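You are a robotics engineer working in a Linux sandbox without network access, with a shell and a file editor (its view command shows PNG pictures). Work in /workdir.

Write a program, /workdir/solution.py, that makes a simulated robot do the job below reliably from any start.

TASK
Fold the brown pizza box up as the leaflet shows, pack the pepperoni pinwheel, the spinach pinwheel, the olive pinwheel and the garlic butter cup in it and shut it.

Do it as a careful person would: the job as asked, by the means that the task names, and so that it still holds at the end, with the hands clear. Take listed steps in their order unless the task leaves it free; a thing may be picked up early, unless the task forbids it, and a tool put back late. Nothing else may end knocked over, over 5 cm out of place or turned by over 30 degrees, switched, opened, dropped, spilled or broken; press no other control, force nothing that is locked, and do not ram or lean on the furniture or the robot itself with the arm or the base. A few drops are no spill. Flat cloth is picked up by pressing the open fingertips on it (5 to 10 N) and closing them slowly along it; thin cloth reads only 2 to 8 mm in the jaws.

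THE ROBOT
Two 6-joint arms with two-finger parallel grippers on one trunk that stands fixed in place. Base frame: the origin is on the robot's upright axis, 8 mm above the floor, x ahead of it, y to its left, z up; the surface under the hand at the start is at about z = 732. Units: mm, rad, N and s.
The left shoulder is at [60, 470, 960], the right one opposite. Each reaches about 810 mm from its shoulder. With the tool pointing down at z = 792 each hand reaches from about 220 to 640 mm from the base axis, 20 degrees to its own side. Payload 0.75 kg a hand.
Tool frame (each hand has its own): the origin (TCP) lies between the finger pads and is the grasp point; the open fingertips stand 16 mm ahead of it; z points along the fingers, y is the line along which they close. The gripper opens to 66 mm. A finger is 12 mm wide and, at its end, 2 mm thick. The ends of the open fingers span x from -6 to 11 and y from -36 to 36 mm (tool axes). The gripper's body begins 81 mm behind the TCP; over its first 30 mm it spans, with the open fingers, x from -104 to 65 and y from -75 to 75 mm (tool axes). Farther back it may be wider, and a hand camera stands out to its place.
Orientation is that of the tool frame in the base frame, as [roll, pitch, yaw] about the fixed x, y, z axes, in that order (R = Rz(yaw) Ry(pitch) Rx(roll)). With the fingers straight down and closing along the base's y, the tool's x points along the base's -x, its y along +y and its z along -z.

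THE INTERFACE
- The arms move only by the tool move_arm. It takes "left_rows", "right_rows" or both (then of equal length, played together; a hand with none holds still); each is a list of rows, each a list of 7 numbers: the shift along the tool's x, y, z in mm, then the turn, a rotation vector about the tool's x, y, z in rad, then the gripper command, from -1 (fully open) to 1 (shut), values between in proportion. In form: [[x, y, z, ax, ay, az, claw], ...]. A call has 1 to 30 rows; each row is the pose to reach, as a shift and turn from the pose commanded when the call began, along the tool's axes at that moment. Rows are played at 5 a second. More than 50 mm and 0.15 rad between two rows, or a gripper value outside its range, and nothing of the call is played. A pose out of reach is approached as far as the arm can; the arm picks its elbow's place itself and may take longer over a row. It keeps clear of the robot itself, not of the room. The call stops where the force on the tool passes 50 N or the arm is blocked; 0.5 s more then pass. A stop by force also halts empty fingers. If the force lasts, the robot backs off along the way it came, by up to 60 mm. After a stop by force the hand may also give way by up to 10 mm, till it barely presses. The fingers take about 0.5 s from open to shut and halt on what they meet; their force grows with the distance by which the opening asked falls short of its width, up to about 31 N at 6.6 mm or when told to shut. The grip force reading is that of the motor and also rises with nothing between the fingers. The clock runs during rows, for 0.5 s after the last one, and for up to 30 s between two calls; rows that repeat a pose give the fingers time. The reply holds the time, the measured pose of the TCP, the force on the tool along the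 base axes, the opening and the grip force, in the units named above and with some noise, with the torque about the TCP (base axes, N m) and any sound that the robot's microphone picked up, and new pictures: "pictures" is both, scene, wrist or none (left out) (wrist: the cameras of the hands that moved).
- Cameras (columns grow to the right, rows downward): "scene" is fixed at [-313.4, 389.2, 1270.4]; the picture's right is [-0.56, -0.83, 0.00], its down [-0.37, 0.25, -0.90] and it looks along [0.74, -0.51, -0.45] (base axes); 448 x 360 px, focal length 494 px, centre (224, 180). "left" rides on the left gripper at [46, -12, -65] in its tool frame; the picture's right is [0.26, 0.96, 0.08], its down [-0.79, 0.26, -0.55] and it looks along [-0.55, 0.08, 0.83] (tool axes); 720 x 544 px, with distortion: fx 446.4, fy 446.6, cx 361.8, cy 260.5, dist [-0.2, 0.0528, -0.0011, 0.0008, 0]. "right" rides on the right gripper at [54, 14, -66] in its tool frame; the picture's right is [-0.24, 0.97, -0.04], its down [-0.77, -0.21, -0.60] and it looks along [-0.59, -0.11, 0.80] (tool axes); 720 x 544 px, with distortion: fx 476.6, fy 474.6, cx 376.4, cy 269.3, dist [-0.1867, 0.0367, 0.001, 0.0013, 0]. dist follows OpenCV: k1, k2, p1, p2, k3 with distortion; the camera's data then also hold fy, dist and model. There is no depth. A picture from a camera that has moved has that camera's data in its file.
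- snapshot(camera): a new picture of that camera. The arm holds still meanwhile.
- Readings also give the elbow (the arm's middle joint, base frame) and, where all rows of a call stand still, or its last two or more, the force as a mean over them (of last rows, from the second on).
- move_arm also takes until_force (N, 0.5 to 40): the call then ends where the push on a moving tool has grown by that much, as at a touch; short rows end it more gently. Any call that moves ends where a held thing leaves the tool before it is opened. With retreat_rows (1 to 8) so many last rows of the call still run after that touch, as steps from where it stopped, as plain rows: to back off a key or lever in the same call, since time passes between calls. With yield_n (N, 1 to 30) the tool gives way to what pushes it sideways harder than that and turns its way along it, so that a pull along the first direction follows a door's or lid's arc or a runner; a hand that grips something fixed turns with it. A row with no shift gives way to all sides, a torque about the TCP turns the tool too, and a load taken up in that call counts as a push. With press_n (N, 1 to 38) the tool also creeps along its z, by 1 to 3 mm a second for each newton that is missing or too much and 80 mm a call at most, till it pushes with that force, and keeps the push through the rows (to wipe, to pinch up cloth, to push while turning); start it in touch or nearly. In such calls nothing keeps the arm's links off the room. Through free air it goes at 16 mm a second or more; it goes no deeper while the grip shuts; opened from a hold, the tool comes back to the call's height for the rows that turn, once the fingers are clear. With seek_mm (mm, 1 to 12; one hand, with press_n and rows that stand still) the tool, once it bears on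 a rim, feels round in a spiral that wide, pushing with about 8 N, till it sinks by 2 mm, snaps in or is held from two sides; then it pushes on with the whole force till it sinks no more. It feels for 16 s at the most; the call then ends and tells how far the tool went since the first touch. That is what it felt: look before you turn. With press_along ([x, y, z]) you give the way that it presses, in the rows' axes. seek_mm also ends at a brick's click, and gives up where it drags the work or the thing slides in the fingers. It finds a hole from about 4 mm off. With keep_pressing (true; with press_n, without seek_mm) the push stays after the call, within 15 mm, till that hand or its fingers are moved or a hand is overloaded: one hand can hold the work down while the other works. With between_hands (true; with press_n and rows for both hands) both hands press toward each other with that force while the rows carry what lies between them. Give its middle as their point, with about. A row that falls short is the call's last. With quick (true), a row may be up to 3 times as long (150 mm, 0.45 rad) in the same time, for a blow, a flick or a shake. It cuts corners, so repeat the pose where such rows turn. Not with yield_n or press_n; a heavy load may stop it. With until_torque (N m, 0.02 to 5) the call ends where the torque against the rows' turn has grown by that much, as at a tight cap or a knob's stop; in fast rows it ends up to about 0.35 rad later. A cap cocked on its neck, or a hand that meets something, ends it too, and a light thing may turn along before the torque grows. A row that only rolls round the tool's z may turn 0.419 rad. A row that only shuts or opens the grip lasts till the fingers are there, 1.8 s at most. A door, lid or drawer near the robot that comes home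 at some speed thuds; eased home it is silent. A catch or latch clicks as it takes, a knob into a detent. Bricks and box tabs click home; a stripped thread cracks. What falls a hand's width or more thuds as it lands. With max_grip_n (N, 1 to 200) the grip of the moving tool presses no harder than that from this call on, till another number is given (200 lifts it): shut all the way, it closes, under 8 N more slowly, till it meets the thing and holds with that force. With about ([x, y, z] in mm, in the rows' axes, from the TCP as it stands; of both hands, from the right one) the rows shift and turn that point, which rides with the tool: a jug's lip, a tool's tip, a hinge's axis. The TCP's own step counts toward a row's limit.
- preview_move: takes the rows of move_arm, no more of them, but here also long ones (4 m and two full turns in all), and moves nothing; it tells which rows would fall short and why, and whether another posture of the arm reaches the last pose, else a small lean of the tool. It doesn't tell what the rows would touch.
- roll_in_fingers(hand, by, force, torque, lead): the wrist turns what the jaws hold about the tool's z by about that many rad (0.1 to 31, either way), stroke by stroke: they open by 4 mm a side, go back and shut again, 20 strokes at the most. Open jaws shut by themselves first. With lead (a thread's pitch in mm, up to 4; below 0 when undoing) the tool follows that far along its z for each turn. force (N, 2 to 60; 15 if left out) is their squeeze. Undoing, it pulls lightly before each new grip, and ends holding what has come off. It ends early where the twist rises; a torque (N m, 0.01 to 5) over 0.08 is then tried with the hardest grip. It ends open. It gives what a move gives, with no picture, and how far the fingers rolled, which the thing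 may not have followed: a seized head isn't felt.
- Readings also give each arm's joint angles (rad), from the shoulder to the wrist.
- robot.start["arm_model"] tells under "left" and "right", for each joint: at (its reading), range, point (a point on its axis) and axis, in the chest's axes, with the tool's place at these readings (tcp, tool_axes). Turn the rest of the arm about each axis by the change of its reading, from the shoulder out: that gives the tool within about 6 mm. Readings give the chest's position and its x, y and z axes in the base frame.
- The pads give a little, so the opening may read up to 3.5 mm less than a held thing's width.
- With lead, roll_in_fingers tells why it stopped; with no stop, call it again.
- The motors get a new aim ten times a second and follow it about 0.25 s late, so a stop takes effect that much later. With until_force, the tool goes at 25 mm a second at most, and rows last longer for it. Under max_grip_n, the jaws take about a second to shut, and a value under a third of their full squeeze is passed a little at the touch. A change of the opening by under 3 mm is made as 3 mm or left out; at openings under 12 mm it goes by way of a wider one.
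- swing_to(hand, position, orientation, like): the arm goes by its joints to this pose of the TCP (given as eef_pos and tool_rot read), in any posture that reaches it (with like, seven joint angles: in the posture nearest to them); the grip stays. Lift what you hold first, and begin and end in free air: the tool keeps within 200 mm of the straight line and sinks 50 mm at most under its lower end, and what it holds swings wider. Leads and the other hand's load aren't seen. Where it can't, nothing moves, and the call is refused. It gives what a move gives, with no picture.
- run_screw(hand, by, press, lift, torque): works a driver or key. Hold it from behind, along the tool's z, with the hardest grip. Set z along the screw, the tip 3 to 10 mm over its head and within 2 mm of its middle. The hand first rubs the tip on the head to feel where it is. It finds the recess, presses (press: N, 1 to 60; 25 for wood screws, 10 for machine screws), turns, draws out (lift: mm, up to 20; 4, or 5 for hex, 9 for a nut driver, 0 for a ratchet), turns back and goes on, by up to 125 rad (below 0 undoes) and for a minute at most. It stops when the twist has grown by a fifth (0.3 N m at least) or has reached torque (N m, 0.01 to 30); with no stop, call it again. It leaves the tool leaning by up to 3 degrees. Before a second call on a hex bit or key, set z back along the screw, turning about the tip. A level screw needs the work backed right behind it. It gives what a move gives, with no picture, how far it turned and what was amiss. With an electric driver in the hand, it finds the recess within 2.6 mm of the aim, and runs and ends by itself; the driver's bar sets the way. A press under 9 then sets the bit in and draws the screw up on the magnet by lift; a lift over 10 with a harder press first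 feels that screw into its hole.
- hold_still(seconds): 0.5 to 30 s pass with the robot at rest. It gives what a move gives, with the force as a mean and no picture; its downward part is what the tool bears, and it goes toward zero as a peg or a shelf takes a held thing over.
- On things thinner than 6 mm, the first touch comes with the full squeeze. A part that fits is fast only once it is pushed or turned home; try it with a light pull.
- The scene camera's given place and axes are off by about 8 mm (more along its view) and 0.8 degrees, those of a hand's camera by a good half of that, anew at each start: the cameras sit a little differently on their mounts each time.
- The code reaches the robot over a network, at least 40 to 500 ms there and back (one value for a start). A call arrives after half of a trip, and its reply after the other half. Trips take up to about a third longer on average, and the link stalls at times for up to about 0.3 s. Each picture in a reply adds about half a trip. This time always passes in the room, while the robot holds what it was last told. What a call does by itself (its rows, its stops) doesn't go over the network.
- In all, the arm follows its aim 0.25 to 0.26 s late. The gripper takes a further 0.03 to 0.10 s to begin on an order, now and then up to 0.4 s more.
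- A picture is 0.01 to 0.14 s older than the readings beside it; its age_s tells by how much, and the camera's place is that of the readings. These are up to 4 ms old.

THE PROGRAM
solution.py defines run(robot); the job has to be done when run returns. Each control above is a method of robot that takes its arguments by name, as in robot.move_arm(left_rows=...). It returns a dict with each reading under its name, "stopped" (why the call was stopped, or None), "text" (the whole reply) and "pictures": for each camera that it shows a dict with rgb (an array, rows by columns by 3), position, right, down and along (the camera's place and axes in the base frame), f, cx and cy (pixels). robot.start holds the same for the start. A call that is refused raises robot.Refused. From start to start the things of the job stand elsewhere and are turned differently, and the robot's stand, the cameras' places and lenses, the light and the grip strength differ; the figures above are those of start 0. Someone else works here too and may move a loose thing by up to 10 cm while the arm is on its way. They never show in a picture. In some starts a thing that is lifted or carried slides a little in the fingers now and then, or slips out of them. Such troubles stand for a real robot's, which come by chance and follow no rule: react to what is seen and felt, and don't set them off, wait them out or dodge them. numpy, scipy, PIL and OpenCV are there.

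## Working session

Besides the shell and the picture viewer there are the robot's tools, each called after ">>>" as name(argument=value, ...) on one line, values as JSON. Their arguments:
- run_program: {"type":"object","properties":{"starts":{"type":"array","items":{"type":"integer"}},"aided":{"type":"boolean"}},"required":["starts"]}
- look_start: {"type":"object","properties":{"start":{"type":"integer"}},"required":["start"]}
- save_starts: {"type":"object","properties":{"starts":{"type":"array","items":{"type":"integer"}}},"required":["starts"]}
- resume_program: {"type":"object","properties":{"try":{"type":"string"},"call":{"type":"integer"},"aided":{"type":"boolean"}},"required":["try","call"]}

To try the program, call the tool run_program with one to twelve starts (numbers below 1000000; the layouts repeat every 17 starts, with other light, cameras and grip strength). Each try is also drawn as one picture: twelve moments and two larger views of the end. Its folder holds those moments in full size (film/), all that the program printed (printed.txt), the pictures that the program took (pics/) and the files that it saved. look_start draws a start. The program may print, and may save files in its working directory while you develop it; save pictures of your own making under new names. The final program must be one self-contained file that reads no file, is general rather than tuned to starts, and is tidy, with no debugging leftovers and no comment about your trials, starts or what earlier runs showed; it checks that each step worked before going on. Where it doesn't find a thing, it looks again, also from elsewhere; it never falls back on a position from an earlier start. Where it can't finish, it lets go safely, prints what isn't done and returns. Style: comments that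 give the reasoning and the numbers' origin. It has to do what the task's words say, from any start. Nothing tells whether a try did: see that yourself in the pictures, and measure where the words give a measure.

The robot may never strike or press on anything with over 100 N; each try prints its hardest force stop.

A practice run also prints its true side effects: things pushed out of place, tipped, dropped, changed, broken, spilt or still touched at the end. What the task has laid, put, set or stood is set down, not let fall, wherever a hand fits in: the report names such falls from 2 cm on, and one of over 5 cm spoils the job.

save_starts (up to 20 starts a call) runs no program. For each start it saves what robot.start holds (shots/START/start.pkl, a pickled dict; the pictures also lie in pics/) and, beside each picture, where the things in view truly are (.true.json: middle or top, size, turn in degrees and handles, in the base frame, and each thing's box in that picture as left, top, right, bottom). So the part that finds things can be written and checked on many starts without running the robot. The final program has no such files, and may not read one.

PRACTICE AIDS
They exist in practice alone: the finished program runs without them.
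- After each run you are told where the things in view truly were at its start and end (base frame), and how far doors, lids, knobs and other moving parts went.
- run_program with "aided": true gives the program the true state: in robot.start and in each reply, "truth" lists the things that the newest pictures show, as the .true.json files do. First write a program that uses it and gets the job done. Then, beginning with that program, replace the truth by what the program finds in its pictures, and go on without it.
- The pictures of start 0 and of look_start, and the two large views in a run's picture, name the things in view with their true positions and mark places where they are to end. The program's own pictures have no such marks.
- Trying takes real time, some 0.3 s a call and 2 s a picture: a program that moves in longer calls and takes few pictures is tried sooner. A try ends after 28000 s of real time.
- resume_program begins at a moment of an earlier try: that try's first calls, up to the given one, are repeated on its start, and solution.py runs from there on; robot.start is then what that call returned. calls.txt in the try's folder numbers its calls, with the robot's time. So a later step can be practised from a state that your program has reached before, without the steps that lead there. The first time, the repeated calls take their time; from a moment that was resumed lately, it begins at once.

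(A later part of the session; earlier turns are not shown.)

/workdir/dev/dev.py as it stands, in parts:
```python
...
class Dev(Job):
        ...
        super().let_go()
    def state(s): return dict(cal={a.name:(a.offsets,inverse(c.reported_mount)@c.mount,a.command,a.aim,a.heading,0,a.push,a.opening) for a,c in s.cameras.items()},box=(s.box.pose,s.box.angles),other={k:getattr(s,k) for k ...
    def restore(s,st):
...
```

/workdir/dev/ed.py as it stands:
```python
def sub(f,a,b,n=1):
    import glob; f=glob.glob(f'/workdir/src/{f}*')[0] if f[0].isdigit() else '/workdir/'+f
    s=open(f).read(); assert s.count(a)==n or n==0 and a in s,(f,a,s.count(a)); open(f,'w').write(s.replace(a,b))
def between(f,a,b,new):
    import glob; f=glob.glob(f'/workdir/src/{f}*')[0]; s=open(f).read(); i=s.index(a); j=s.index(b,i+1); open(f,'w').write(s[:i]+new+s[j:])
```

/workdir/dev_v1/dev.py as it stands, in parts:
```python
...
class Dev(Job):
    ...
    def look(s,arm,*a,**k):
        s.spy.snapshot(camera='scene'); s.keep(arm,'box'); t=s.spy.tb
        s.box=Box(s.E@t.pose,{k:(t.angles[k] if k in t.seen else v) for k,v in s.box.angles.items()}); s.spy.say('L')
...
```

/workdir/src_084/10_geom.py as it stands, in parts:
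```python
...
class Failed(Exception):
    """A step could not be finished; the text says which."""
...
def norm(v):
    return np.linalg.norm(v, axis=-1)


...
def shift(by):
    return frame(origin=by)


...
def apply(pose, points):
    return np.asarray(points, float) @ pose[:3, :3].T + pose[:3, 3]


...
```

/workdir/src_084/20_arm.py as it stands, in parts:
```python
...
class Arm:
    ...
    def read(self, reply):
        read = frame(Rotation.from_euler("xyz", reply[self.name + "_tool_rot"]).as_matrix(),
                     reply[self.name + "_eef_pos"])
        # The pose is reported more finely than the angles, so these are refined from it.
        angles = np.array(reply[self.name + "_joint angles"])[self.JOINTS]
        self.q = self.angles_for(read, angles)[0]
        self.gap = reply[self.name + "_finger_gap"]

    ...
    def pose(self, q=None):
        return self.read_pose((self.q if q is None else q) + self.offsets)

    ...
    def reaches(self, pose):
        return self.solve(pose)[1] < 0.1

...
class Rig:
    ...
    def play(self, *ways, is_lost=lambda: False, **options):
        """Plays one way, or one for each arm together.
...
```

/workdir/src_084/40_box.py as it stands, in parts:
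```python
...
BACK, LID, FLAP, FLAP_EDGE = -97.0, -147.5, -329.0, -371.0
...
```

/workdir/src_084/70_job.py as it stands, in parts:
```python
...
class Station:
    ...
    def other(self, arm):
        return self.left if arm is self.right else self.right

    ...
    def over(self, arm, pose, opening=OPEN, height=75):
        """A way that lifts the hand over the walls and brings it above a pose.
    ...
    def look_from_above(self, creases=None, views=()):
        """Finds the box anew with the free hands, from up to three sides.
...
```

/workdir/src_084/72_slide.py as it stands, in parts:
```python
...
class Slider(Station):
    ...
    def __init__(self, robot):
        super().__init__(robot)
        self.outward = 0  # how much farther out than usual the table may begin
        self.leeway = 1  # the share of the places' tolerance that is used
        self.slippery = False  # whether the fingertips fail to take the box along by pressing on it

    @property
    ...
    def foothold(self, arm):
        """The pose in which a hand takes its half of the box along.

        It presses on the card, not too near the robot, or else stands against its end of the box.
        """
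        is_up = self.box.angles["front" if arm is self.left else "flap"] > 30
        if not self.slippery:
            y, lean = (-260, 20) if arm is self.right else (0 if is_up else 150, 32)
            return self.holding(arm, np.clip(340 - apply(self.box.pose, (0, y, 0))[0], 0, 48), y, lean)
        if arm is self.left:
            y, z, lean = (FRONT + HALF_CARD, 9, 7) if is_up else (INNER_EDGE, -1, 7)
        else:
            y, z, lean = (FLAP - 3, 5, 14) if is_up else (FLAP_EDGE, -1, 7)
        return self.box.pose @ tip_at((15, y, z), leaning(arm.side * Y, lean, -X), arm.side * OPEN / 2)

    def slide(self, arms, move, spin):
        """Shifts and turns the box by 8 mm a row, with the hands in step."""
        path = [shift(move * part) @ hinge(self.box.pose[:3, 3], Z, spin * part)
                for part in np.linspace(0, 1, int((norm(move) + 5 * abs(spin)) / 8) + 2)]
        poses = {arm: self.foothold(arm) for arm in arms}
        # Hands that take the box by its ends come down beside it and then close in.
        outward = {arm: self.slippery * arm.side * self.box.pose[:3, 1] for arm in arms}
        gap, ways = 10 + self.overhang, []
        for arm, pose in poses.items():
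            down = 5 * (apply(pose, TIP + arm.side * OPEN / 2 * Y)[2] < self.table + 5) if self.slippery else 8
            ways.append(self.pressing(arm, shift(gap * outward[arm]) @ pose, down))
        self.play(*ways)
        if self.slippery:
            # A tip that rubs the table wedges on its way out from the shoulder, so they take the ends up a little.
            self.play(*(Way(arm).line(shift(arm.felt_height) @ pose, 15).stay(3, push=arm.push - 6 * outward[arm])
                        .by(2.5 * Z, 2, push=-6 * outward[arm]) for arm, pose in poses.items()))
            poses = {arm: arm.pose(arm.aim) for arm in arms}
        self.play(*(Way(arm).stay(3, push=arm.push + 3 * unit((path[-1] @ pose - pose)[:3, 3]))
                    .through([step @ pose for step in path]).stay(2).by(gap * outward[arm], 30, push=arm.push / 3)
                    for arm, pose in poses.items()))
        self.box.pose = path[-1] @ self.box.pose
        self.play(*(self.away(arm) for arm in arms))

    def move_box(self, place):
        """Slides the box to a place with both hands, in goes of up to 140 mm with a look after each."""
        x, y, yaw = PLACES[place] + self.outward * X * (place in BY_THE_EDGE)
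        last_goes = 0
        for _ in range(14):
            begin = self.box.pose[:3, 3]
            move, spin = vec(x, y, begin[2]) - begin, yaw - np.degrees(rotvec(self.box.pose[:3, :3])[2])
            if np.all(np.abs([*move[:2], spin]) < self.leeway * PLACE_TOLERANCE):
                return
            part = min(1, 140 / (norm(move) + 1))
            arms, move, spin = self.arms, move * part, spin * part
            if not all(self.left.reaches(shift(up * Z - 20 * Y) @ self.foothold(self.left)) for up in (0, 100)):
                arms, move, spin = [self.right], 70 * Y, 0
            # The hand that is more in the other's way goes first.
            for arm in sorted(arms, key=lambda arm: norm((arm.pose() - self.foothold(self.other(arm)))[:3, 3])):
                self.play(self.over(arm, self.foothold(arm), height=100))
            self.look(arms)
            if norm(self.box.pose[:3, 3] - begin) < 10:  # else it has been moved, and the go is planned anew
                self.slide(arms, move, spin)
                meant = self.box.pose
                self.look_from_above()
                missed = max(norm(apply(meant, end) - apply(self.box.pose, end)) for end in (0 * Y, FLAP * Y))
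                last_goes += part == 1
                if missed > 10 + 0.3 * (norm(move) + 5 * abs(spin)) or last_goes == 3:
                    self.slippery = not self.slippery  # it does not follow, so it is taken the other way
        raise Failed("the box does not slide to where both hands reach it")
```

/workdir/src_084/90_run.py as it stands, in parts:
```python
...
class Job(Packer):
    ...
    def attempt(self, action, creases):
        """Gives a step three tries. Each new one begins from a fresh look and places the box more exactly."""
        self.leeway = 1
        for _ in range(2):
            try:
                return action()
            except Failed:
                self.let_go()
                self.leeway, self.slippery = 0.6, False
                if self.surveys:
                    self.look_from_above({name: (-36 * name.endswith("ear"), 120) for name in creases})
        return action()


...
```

>>> resume_program(try="086_start207", call=89, aided=true)

```text
start 207: the program ran to its end; ended at 332 s after 45 calls; force stops 0; side effects: none; picture: runs/087_start207/film.png
truly, at the start (base frame, mm): brown pizza box middle [360.0, -194.0, 741.0], turned 173.0 degrees; pepperoni pinwheel middle [554.0, -16.0, 750.0], turned 12.0 degrees; brown pizza box inside top [360.0, -196.0, 743.0], turned 173.0 degrees; spinach pinwheel middle [535.0, 82.0, 750.0], turned -54.0 degrees; olive pinwheel middle [447.0, 56.0, 750.0], turned -76.0 degrees; garlic butter cup middle [286.0, 87.0, 751.0], turned -168.0 degrees; brown pizza box left side middle [476.0, -209.0, 741.0], turned to 0.0 degrees (shut 90.0, open 0.0); brown pizza box back wall middle [345.0, -316.0, 741.0], turned to -0.0 degrees (shut 90.0, open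 0.0); brown pizza box front wall middle [376.0, -73.0, 741.0], turned to -0.0 degrees (shut 90.0, open 0.0); brown pizza box right side middle [244.0, -179.0, 741.0], turned to 0.0 degrees (shut 90.0, open 0.0); brown pizza box wall top middle [379.0, -44.0, 741.0], turned to -0.0 degrees (shut 90.0, open 0.0); brown pizza box left back ear middle [461.0, -330.0, 741.0], turned to 0.0 degrees (shut 90.0, open 0.0); brown pizza box left front ear middle [492.0, -87.0, 741.0], turned to -0.0 degrees (shut 90.0, open 0.0); brown pizza box right front ear middle [260.0, -58.0, 741.0], turned to -0.0 degrees (shut 90.0, open 0.0); brown pizza box inner wall middle [383.0, -16.0, 741.0], turned to 0.0 degrees (shut 90.0, open 0.0); pizza box leaflet middle [648.0, -302.0, 872.0], turned -87.0 degrees
truly, at the end (base frame, mm): brown pizza box middle [363.0, -166.0, 741.0], turned 173.0 degrees; brown pizza box inside top [362.0, -168.0, 743.0], turned 173.0 degrees; spinach pinwheel middle [415.0, 396.0, 750.0], turned -27.0 degrees; olive pinwheel middle [497.0, 397.0, 750.0], turned -38.0 degrees; garlic butter cup middle [571.0, 398.0, 751.0], turned -117.0 degrees; brown pizza box back wall middle [347.0, -287.0, 741.0], turned to -0.0 degrees (shut 90.0, open 0.0); brown pizza box lid middle [332.0, -403.0, 741.0], turned to 0.0 degrees (shut 90.0, open 0.0); brown pizza box left back ear middle [463.0, -302.0, 741.0], turned to 0.0 degrees (shut 90.0, open 0.0); brown pizza box left lid wing middle [438.0, -420.0, 741.0], turned to 0.1 degrees (shut 90.0, open 0.0); brown pizza box right back ear middle [231.0, -272.0, 741.0], turned to 0.0 degrees (shut 90.0, open 0.0); brown pizza box right lid wing middle [225.0, -393.0, 741.0], turned to 0.0 degrees (shut 90.0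, open 0.0); brown pizza box lid flap middle [318.0, -515.0, 741.0], turned to 0.0 degrees (shut 90.0, open 0.0); brown pizza box left side middle [479.0, -181.0, 741.0], turned to 0.0 degrees (shut 90.0, open 0.0); brown pizza box right side middle [246.0, -151.0, 741.0], turned to 0.0 degrees (shut 90.0, open 0.0); pizza box leaflet middle [648.0, -302.0, 872.0], turned -87.0 degrees; brown pizza box front wall middle [378.0, -45.0, 741.0], turned to 0.0 degrees (shut 90.0, open 0.0)
truly, parts that move: brown pizza box left side turns from 90 (shut) to 0 (open) degrees: 0 at the start, 0 to 0 on the way, 0 at the end; brown pizza box back wall turns from 90 (shut) to 0 (open) degrees: -0 at the start, -0 to -0 on the way, -0 at the end; brown pizza box front wall turns from 90 (shut) to 0 (open) degrees: -0 at the start, -0 to -0 on the way, 0 at the end; brown pizza box right side turns from 90 (shut) to 0 (open) degrees: 0 at the start, 0 to 0 on the way, 0 at the end; brown pizza box wall top turns from 90 (shut) to 0 (open) degrees: -0 at the start, -0 to -0 on the way, 0 at the end; brown pizza box left back ear turns from 90 (shut) to 0 (open) degrees: 0 at the start, 0 to 0 on the way, 0 at the end; brown pizza box left front ear turns from 90 (shut) to 0 (open) degrees: -0 at the start, -0 to -0 on the way, 0 at the end; brown pizza box right front ear turns from 90 (shut) to 0 (open) degrees: -0 at the start, -0 to -0 on the way, 0 at the end
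```

```bash
cd /workdir && ./lg 087_start207 'STEP wedge' 'DONE' 200
```

```text
STEP wedge call 91
[94 235s] P wedge:1996 r[17 -260 2] d[-1.5 -0.5 -1.1] F[0 -1 11] g66.0/0.1 | 360 -195 741 yaw -7
[95 237s] P wedge:1998 r[17 -260 2] d[-0.7 -5.4 -1.3] F[-1 -12 14] g66.0/0.3
[96 238s] P wedge:1998 r[17 -255 3] d[0.8 -5.2 -0.3] F[2 -9 5] g65.8/0.1 | 361 -192 741 yaw -7
[97 240s] P wedge:1998 r[16 -246 3] d[-0.1 -0.6 -0.6] F[5 -3 -1] g65.8/0.1 | 361 -191 741 yaw -7
[98 242s] P wedge:1998 r[16 -244 3] d[0.2 -3.8 -0.1] F[5 -7 1] g65.8/0.0 | 361 -190 741 yaw -7
[99 243s] P wedge:1998 r[14 -236 3] d[-0.4 -0.7 0] F[4 -1 -2] g66.0/0.1 | 361 -189 741 yaw -7
[100 245s] P wedge:1998 r[13 -231 3] d[-0.9 -0.8 -0.3] F[4 -1 -3] g66.0/0.0
[101 246s] P wedge:1998 r[13 -226 3] d[-0.7 -0.5 -0.4] F[4 -0 -1] g66.0/0.0
[102 248s] P wedge:1998 r[13 -225 3] d[0.1 -4.2 -0.5] F[2 -8 4] g66.0/0.0
[103 249s] P wedge:1998 r[12 -216 3] d[-0.1 -0.9 0.1] F[3 -0 -1] g66.0/0.0 | 362 -186 741 yaw -7
[107 259s] P wedge:2000 r[11 -139 170] d[-1.2 -0.1 -1.1] F[-5 -2 -2] g66.0/0.1
[111] L wedge:2000 n416 0.93 e[1 -0.4 -0]
[114 287s] P wedge:1996 r[17 -261 0] d[-1.2 -1.2 -1.4] F[-0 -1 14] g65.5/0.1
[115 289s] P wedge:1998 r[17 -261 0] d[-0.8 -5.5 -1.1] F[-3 -9 15] g66.0/0.2
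[116 290s] P wedge:1998 r[16 -259 1] d[-0.2 -8.6 -0.8] F[-5 -13 12] g66.0/0.1 | 362 -185 741 yaw -7
[117 292s] P wedge:1998 r[16 -256 1] d[0.1 -10.5 -0.9] F[-4 -17 15] g66.0/0.1 | 362 -184 741 yaw -7
[118 293s] P wedge:1998 r[15 -251 0] d[0 -11.1 -1] F[-5 -16 15] g66.0/0.1 | 362 -181 741 yaw -7
[119 295s] P wedge:1998 r[15 -246 0] d[0.2 -10.8 -1] F[-5 -17 14] g66.0/0.0 | 362 -178 741 yaw -7
[120 296s] P wedge:1998 r[14 -241 1] d[0.3 -10.8 -0.8] F[-6 -16 14] g66.0/0.1 | 362 -175 741 yaw -7
[121 298s] P wedge:1998 r[14 -236 1] d[0.4 -10.7 -0.9] F[-5 -16 15] g66.0/0.1 | 362 -172 741 yaw -7
[122 299s] P wedge:1998 r[13 -231 1] d[0.5 -11 -0.7] F[-5 -16 15] g66.0/0.1 | 362 -170 741 yaw -7
[123 301s] P wedge:1998 r[12 -226 0] d[0.7 -10.8 -1.1] F[-5 -17 16] g66.0/0.1 | 363 -166 741 yaw -7
[127 312s] P wedge:2000 r[11 -148 170] d[-0.3 -1.1 -1.2] F[-5 -2 -2] g66.0/0.1
[131] L wedge:2000 n416 0.93 e[0.6 -0.6 -0.1]
[134 331s] DONE wedge
```

```bash
cd /workdir
python3 - <<'E'
exec(open('/workdir/dev/ed.py').read())
sub('72','''        self.slippery = False  # whether the fingertips fail to take the box along by pressing on it
''','''        self.by_ends = False  # whether the box is taken by its ends, or else by pressing on it
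        self.has_room = False  # where the blank lies at first, a wall may stand close to its far end
''')
sub('72','''        It presses on the card, not too near the robot, or else stands against its end of the box.
        """''','''        It stands against its end of the box, or else presses on the card, not too near the robot. Pressing
        is the second choice: the card may grip the table as well as the fingertips grip the card.
        """''')
sub('72','y, lean = (-260, 20) if','y, lean = (-260, 0) if')
sub('72','gap, ways = 10 + self.overhang, []','gap, ways = 8 + self.overhang, []')
between('72','''            if not all(self.left.reaches(shift(up * Z - 20 * Y)''','''        raise Failed("the box does not slide''','''            if not (self.has_room and all(self.left.reaches(shift(up * Z - 20 * Y) @ self.foothold(self.left))
                                          for up in (0, 100))):
                arms, move, spin = [self.right], 70 * Y, 0
            # The hand that is more in the other's way goes first.
            for arm in sorted(arms, key=lambda arm: norm((arm.pose() - self.foothold(self.other(arm)))[:3, 3])):
                self.play(self.over(arm, self.foothold(arm), height=100))
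            self.look(arms)
            if norm(self.box.pose[:3, 3] - begin) > 10:
                continue  # it has been moved, so the go is planned anew
            try:
                self.slide(arms, move, spin)
            finally:  # unless the box is seen to have followed, the next go takes it the other way
                self.by_ends, self.has_room = not self.by_ends, True
            meant = self.box.pose
            self.look_from_above()
            missed = max(norm(apply(meant, end) - apply(self.box.pose, end)) for end in (0 * Y, FLAP * Y))
            last_goes += part == 1
            self.by_ends |= bool(missed < 10 + 0.3 * (norm(move) + 5 * abs(spin)) and last_goes != 3)
''')
import re
for f in ('src/72_slide.py',):
    s=open(f).read().replace('self.slippery','self.by_ends'); open(f,'w').write(s)
sub('90','self.leeway, self.slippery = 0.6, False','self.leeway = 0.6')
s=open('dev/dev.py').read().replace("'slippery')","'by_ends','has_room')"); open('dev/dev.py','w').write(s)
E
grep -n slippery src/*.py dev/*.py mock win | head; awk 'length>120' src/*.py; cat mock; ./sl 074 | cut -c1-150;  ./sl 075 | cut -c1-150
```

```text
mock:53:j=M(MR()); j.play=j.rig.play=j.mplay; j.rig.wait=lambda *a,**k:0; j.rows=0; S=dict(zip(KEYS,j.steps())); j.surveys=[(0,[])]; j.slippery='SLIP' in os.environ
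#!/usr/bin/env python3
"""Runs the built solution.py's STEPS on a kinematic mock; prints reach failures and least clearances per play()."""
import sys,pickle,inspect
exec(open('/workdir/solution.py').read())
from scipy.spatial import cKDTree
class MR:
    mock=1; n=0; Refused=KeyError; start=pickle.load(open('/workdir/shots/7/start.pkl','rb'))
    def say(s,t): pass
    def hold_still(s,**k): return s.start
    def snapshot(s,**k): return s.start
def cloud(gap):
    B=(((-33,33),(-75,75),(-110,-81)),((42,65),(-25,25),(-82,-58)),((-104,-55),(-22,22),(-135,-93)),((-30,30),(-25,25),(-230,-110)))
    P=[(x,y,z) for b in B for x in np.linspace(*b[0],6) for y in np.linspace(*b[1],11) for z in np.linspace(*b[2],7)]
    F=[(x,s*(gap/2+y),16.2-k) for s in(1,-1) for k in np.linspace(0,95,20) for x in np.linspace(max(-30,-2-.34*k-.5*max(0,k-40)),min(22,8+.22*k),4) for y in (min(5,.09*k),min(24,2+.38*k))]
    return np.array(P),np.array(F)
class M(Dev):
    def let_go(s): raise
    def survey_blank(s,h): return Job.survey_blank(s,h)
    def find_piece(s,*a): pass
    def search_food(s,*a): return s.food or [vec(x,y,s.table) for x,y in FOOD]
    def prise_up(s,arm,name,*a): super().prise_up(arm,name,*a); s.box.angles[name]=48 if name=='front' else 5 if name=='back' else 20; return True
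    def mplay(s,*ways,**k):
        n=max(len(w.steps) for w in ways); m=dict(hands=999,bench=999,table=999,box=999,leaf=999,elbow=9,wrist=9,roll=0); touch=set()
        for w in ways: w.arm.command=w.arm.read_pose(w.steps[0][:6])
        cm={w.arm:Rig._commands(w,n) for w in ways}; m['cmd']=999; m['cj1']=min((a.range[1,1]-c[:,1]).min() for a,c in cm.items()); m['celb']=min(c[:,2].min() for c in cm.values()); m['cben']=-max((kept_off_bench(a.read_pose(q[:6]))-a.read_pose(q[:6]))[0,3] for a,c in cm.items() for q in c[::-2])
        for i in sorted({*range(0,n,3),n-1}):
            for a in cm:
                if i: a.cq=cm[a][i,:6]
            for w in ways: st=w.steps[min(i,len(w.steps)-1)]; a=w.arm; a.q=a.aim=st[:6]; a.opening=st[6]; a.gap=max(st[6],dict(carry=50,roll_over=8).get(inspect.stack(0)[1].function,0)); a.push=st[7:]
            C=[]
            for a in (s.left,s.right):
                P,F=(apply(a.pose(),c) for c in cloud(a.gap)); J=a._chain(a.q)[1]; fore=np.vstack([np.linspace(J[2],J[4],12)+d*22 for d in np.r_[np.eye(3),-np.eye(3)]]); P=np.vstack([P,fore]); A=np.vstack([P,F]); C.append(A)
                m['bench']=min(m['bench'],np.maximum(A[:,0]-175,A[:,2]-850).min()); m['table']=min(m['table'],P[:,2].min()-s.table)
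                m['leaf']=min(m['leaf'],np.maximum((515+2*s.outward+.72*(A[:,2]-s.table)-A[:,0])*.8,A[:,1]-0).min())
                if any(w.arm is a for w in ways): m['elbow']=min(m['elbow'],a.q[2]); m['wrist']=min(m['wrist'],a.q[4]); m['roll']=max(m['roll'],abs(a.q[5]),abs(a.q[3]))
                for nm,pn in PANELS.items():
                    l=apply(inverse(s.box.panel(nm)),F)
                    if nm!='floor' and np.hypot(np.maximum(pn.outside_by(l),0),l[:,2]).min()<6: touch.add(a.name[0]+':'+AB.get(nm,nm))
                    l=apply(inverse(s.box.panel(nm)),P); m['box']=min(m['box'],np.hypot(np.maximum(pn.outside_by(l),0),l[:,2]).min())
            m['hands']=min(m['hands'],cKDTree(C[0]).query(C[1])[0].min())
            K=[apply(a.pose(getattr(a,'cq',a.q)),np.vstack(cloud(a.gap))) for a in (s.left,s.right)]
            if norm(K[0].mean(0)-K[1].mean(0))<350: m['cmd']=min(m['cmd'],*(cKDTree(p).query(q)[0].min() for p,q in ((K[0],K[1]),(K[0],C[1]),(C[0],K[1]))))
        lim=dict(cj1=.03,celb=.3,cben=-.1,cmd=float(os.environ.get('CMD',25)),hands=28,bench=10,table=25,box=12,leaf=5,elbow=.42,wrist=.25); bad={k:round(float(v),2) for k,v in m.items() if (v>2.85 if k=='roll' else v<lim[k])}
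        s.rows+=n+4; s.rig.reply=dict(s.rig.reply,clock=s.rig.reply['clock']+99); s.rig.clicked|=(k.get('max_grip_n')==9)
        if bad or touch and '-t' in sys.argv: print('\n  ',*[f'{f.function}:{f.lineno}' for f in inspect.stack(0)[1:3]],bad or '',*sorted(touch),end=' ')
        return True
    def move_box(s,p):
        x,y,yaw=PLACES[p]+s.outward*X*(p in ("near side", "near wing", "flap"))
        super().move_box(p); o=eval(os.environ.get('OFF','0,0,0'))
        s.box.pose=frame(turn(Z,yaw+o[2]),(x+o[0],y+o[1],s.box.pose[2,3]))
fit_box=lambda v,b,*a:b; calibrate=lambda *a:0; borne_out=lambda *a,**k:True; HandCamera.look=lambda s:type('V',(),dict(camera=s))
FOOD=[(299,-93),(568,-145),(553,-27),(377,-7)]
j=M(MR()); j.play=j.rig.play=j.mplay; j.rig.wait=lambda *a,**k:0; j.rows=0; S=dict(zip(KEYS,j.steps())); j.surveys=[(0,[])]; j.slippery='SLIP' in os.environ
if STATE:
    j.restore(pickle.loads(base64.b64decode(STATE[0][3])))
    for a in j.cameras: a.q=a.aim; a.gap=a.opening
else:
    j.box=Box(frame(turn(Z,1),(431,-347,735))); j.outward=float(sys.argv[1]) if sys.argv[1:2] and sys.argv[1][0]!='-' else 0
    L=[int(a[2:]) for a in sys.argv if a[:2]=='-l']
    if L:
        import json,glob; T={t['name']:t for f in glob.glob(f'/workdir/shots/{L[0]}/pics/*.true.json') for t in json.load(open(f))['things']}
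        b=T['brown pizza box']; j.box=Box(frame(turn(Z,b['yaw']-180),b['centre'])); j.outward=max(0,b['centre'][0]-412)
        FOOD=[t['centre'][:2] for k,t in T.items() if 'pinw' in k or 'cup' in k]; FOOD+=[(300,150),(470,200)][:4-len(FOOD)]; print('LAYOUT',L,b['centre'],b['yaw'])
for st in STEPS:
    if st=='begin': continue
    print(st,end=' ')
    try: S[st][1]() if st in S else globals()[st](j)
    except Failed as e: print('  FAILED',e,[(f.name,f.lineno) for f in traceback.extract_tb(sys.exc_info()[2])[1:-1]]); break
print('seconds',j.rows/5)
074_start123: centre (392 1 6) (364 105 4) fside nside (428 20 -10) fears (407 61 -4) (398 57 -2) bears (392 -51 1) front (398 -8 1) roll back (372 12
074_start137: centre (346 -251 -1) (345 -175 -1) (352 -33 1) (367 108 3) fside nside (419 22 -11) fears (400 59 -3) bears (391 -52 1) front
074_start141: centre (356 43 4) (367 103 3) fside nside (425 16 -12) fears (404 56 -4) bears (396 -55 0) front (403 -14 -0) roll back (376 119 -2) (37
074_start143: centre (450 -222 -4) (453 -144 -4) (454 -67 -4) (391 57 1) (366 107 3) fside nside (455 20 -12) fears (399 59 -3) bears (390 -53 0) fron
074_start147: centre (320 -52 2) (350 61 3) (363 100 3) fside nside (402 34 -6) (410 26 -8) (418 23 -10) fears (414 55 -7) (412 58 -6) (411 59 -6) (40
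074_start149: centre (369 -24 -4) (373 109 2) (358 104 4) fside nside (415 23 -10) fears (406 60 -5) (403 60 -4) (402 60 -3) (401 61 -3) bears (383 -5
074_start150: centre (430 -332 2) (426 -251 2) (421 -171 3) (390 -30 3) (364 107 3) fside nside (385 92 -6) (412 52 -9) (425 33 -10) (430 28 -10) (437
074_start151: centre (345 -222 -16) (370 -81 -9) (378 61 -1) (363 104 4) fside nside (415 20 -10) fears (395 60 -2) bears (389 -54 1) front (397 -9 0)
075_start136: centre (356 -4 -1) (367 108 3) fside nside (423 19 -10) ffe (410 61 -3) (399 57 -2) nfe fbe (373 -50 -2) nbe (406 -50 2) front (400 -9 0
075_start137: centre (346 -251 -1) (345 -175 -1) (354 -35 1) (367 106 3) fside nside (419 22 -10) ffe (400 58 -3) nfe fbe (369 -50 -3) nbe (370 -55 -3
075_start138: centre (387 -67 7) (371 68 4) (365 101 3) fside nside (420 24 -10) ffe (416 56 -6) (413 56 -5) (403 55 -4) nfe fbe (373 -45 -3) nbe (389
075_start139: centre (367 -59 -2) (371 79 2) (369 106 3) fside nside (418 22 -10) ffe (405 59 -3) nfe fbe (372 -48 -3) nbe (409 -48 1) front (405 -8 1
075_start140: centre (412 -99 9) (378 38 6) (364 108 4) fside nside (425 17 -11) ffe (395 58 -3) nfe fbe (367 -52 -2) nbe (405 -51 1) front (399 -6 1)
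075_start142: centre (338 -27 -1) (361 85 2) (364 99 3) fside nside (414 23 -9) ffe (410 52 -6) (406 55 -5) (401 55 -4) nfe fbe (374 -45 -3) (366 -51 
075_start144: centre (384 -15 -5) (369 103 3) fside nside (419 17 -10) ffe (421 59 -8) (416 57 -6) (401 58 -3) nfe fbe (370 -49 -3) nbe (404 -50 1) fr
075_start164: centre (313 -77 2) (334 13 5) (348 81 6) (360 100 5) fside nside (417 34 -9) ffe (408 52 -5) (407 59 -4) nfe fbe (377 -40 -2) (375 -43 -
```

```bash
cd /workdir && sed -i "s/; j.slippery='SLIP' in os.environ//" mock && ./mk centre && for l in $(seq 0 16); do CMD=18 ./mock -l$l 2>&1 | tr '\n' ' ' | cut -c1-420; echo; done
```

```text
LAYOUT [0] [339.0, -142.0, 733.0] 172.0 centre     view_from:1014 survey_blank:1028 {'wrist': 0.17}     survey_blank:1024 survey_blank:18 {'wrist': 0.17} seconds 192.6 

LAYOUT [1] [345.0, -270.0, 751.0] 179.0 centre     view_from:1014 survey_blank:1028 {'wrist': 0.22}     survey_blank:1024 survey_blank:18 {'wrist': 0.22} seconds 231.0 

LAYOUT [2] [401.0, -199.0, 733.0] -171.0 centre     view_from:1014 survey_blank:1028 {'wrist': 0.17}     survey_blank:1024 survey_blank:18 {'wrist': 0.17} seconds 186.8 

LAYOUT [3] [360.0, -194.0, 741.0] 173.0 centre     view_from:1014 survey_blank:1028 {'wrist': 0.19}     survey_blank:1024 survey_blank:18 {'wrist': 0.19} seconds 192.6 

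LAYOUT [4] [421.0, -136.0, 745.0] -170.0 centre     slide:1156 move_box:1189 {'leaf': 4.02}     slide:1159 move_box:1189 {'leaf': 4.02} l:inner r:flap     view_from:1014 survey_blank:1028 {'wrist': 0.2}     survey_blank:1024 survey_blank:18 {'wrist': 0.2} seconds 187.8 

LAYOUT [5] [326.0, -90.0, 751.0] -173.0 centre     view_from:1014 survey_blank:1028 {'wrist': 0.22}     survey_blank:1024 survey_blank:18 {'wrist': 0.22} seconds 148.6 

LAYOUT [6] [312.0, -145.0, 750.0] 176.0 centre     view_from:1014 survey_blank:1028 {'wrist': 0.22}     survey_blank:1024 survey_blank:18 {'wrist': 0.22} seconds 192.2 

LAYOUT [7] [450.0, -235.0, 743.0] 176.0 centre     view_from:1014 survey_blank:1028 {'wrist': 0.2}     survey_blank:1024 survey_blank:18 {'wrist': 0.2} seconds 226.2 

LAYOUT [8] [376.0, -156.0, 745.0] 169.0 centre     view_from:1014 survey_blank:1028 {'wrist': 0.2}     survey_blank:1024 survey_blank:18 {'wrist': 0.2} seconds 194.0 

LAYOUT [9] [334.0, -162.0, 737.0] 173.0 centre     view_from:1014 survey_blank:1028 {'wrist': 0.18}     survey_blank:1024 survey_blank:18 {'wrist': 0.18} seconds 192.4 

LAYOUT [10] [384.0, -146.0, 743.0] -177.0 centre     view_from:1014 survey_blank:1028 {'wrist': 0.2}     survey_blank:1024 survey_blank:18 {'wrist': 0.2} seconds 189.8 

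LAYOUT [11] [291.0, -163.0, 732.0] -179.0 centre     view_from:1014 survey_blank:1028 {'wrist': 0.17}     survey_blank:1024 survey_blank:18 {'wrist': 0.17} seconds 190.0 

LAYOUT [12] [317.0, -238.0, 732.0] -179.0 centre     view_from:1014 survey_blank:1028 {'wrist': 0.17}     survey_blank:1024 survey_blank:18 {'wrist': 0.17} seconds 188.2 

LAYOUT [13] [363.0, -160.0, 741.0] 168.0 centre     view_from:1014 survey_blank:1028 {'wrist': 0.19}     survey_blank:1024 survey_blank:18 {'wrist': 0.19} seconds 194.4 

LAYOUT [14] [431.0, -347.0, 746.0] -179.0 centre     view_from:1014 survey_blank:1028 {'wrist': 0.21}     survey_blank:1024 survey_blank:18 {'wrist': 0.21} seconds 257.2 

LAYOUT [15] [348.0, -289.0, 734.0] 164.0 centre     view_from:1014 survey_blank:1028 {'wrist': 0.17}     survey_blank:1024 survey_blank:18 {'wrist': 0.17} seconds 228.8 

LAYOUT [16] [320.0, -168.0, 750.0] -178.0 centre     view_from:1014 survey_blank:1028 {'wrist': 0.22}     survey_blank:1024 survey_blank:18 {'wrist': 0.22} seconds 189.8 
```

```bash
cd /workdir && ./mk all && sed -n '/def foothold/,/^# ----/p' src/72_slide.py | sed -n '1,16p;37,70p'; rm -rf runs/0[0-6]*/pics runs/0[0-6]*/w0*.pkl; du -sh runs
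```

```text
    def foothold(self, arm):
        """The pose in which a hand takes its half of the box along.

        It stands against its end of the box, or else presses on the card, not too near the robot. Pressing
        is the second choice: the card may grip the table as well as the fingertips grip the card.
        """
        is_up = self.box.angles["front" if arm is self.left else "flap"] > 30
        if not self.by_ends:
            y, lean = (-260, 0) if arm is self.right else (0 if is_up else 150, 32)
            return self.holding(arm, np.clip(340 - apply(self.box.pose, (0, y, 0))[0], 0, 48), y, lean)
        if arm is self.left:
            y, z, lean = (FRONT + HALF_CARD, 9, 7) if is_up else (INNER_EDGE, -1, 7)
        else:
            y, z, lean = (FLAP - 3, 5, 14) if is_up else (FLAP_EDGE, -1, 7)
        return self.box.pose @ tip_at((15, y, z), leaning(arm.side * Y, lean, -X), arm.side * OPEN / 2)

        self.box.pose = path[-1] @ self.box.pose
        self.play(*(self.away(arm) for arm in arms))

    def move_box(self, place):
        """Slides the box to a place with both hands, in goes of up to 140 mm with a look after each."""
        x, y, yaw = PLACES[place] + self.outward * X * (place in BY_THE_EDGE)
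        last_goes = 0
        for _ in range(14):
            begin = self.box.pose[:3, 3]
            move, spin = vec(x, y, begin[2]) - begin, yaw - np.degrees(rotvec(self.box.pose[:3, :3])[2])
            if np.all(np.abs([*move[:2], spin]) < self.leeway * PLACE_TOLERANCE):
                return
            part = min(1, 140 / (norm(move) + 1))
            arms, move, spin = self.arms, move * part, spin * part
            if not (self.has_room and all(self.left.reaches(shift(up * Z - 20 * Y) @ self.foothold(self.left))
                                          for up in (0, 100))):
                arms, move, spin = [self.right], 70 * Y, 0
            # The hand that is more in the other's way goes first.
            for arm in sorted(arms, key=lambda arm: norm((arm.pose() - self.foothold(self.other(arm)))[:3, 3])):
                self.play(self.over(arm, self.foothold(arm), height=100))
            self.look(arms)
            if norm(self.box.pose[:3, 3] - begin) > 10:
                continue  # it has been moved, so the go is planned anew
            try:
                self.slide(arms, move, spin)
            finally:  # unless the box is seen to have followed, the next go takes it the other way
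                self.by_ends, self.has_room = not self.by_ends, True
            meant = self.box.pose
            self.look_from_above()
            missed = max(norm(apply(meant, end) - apply(self.box.pose, end)) for end in (0 * Y, FLAP * Y))
            last_goes += part == 1
            self.by_ends |= bool(missed < 10 + 0.3 * (norm(move) + 5 * abs(spin)) and last_goes != 3)
        raise Failed("the box does not slide to where both hands reach it")

11G	runs
```

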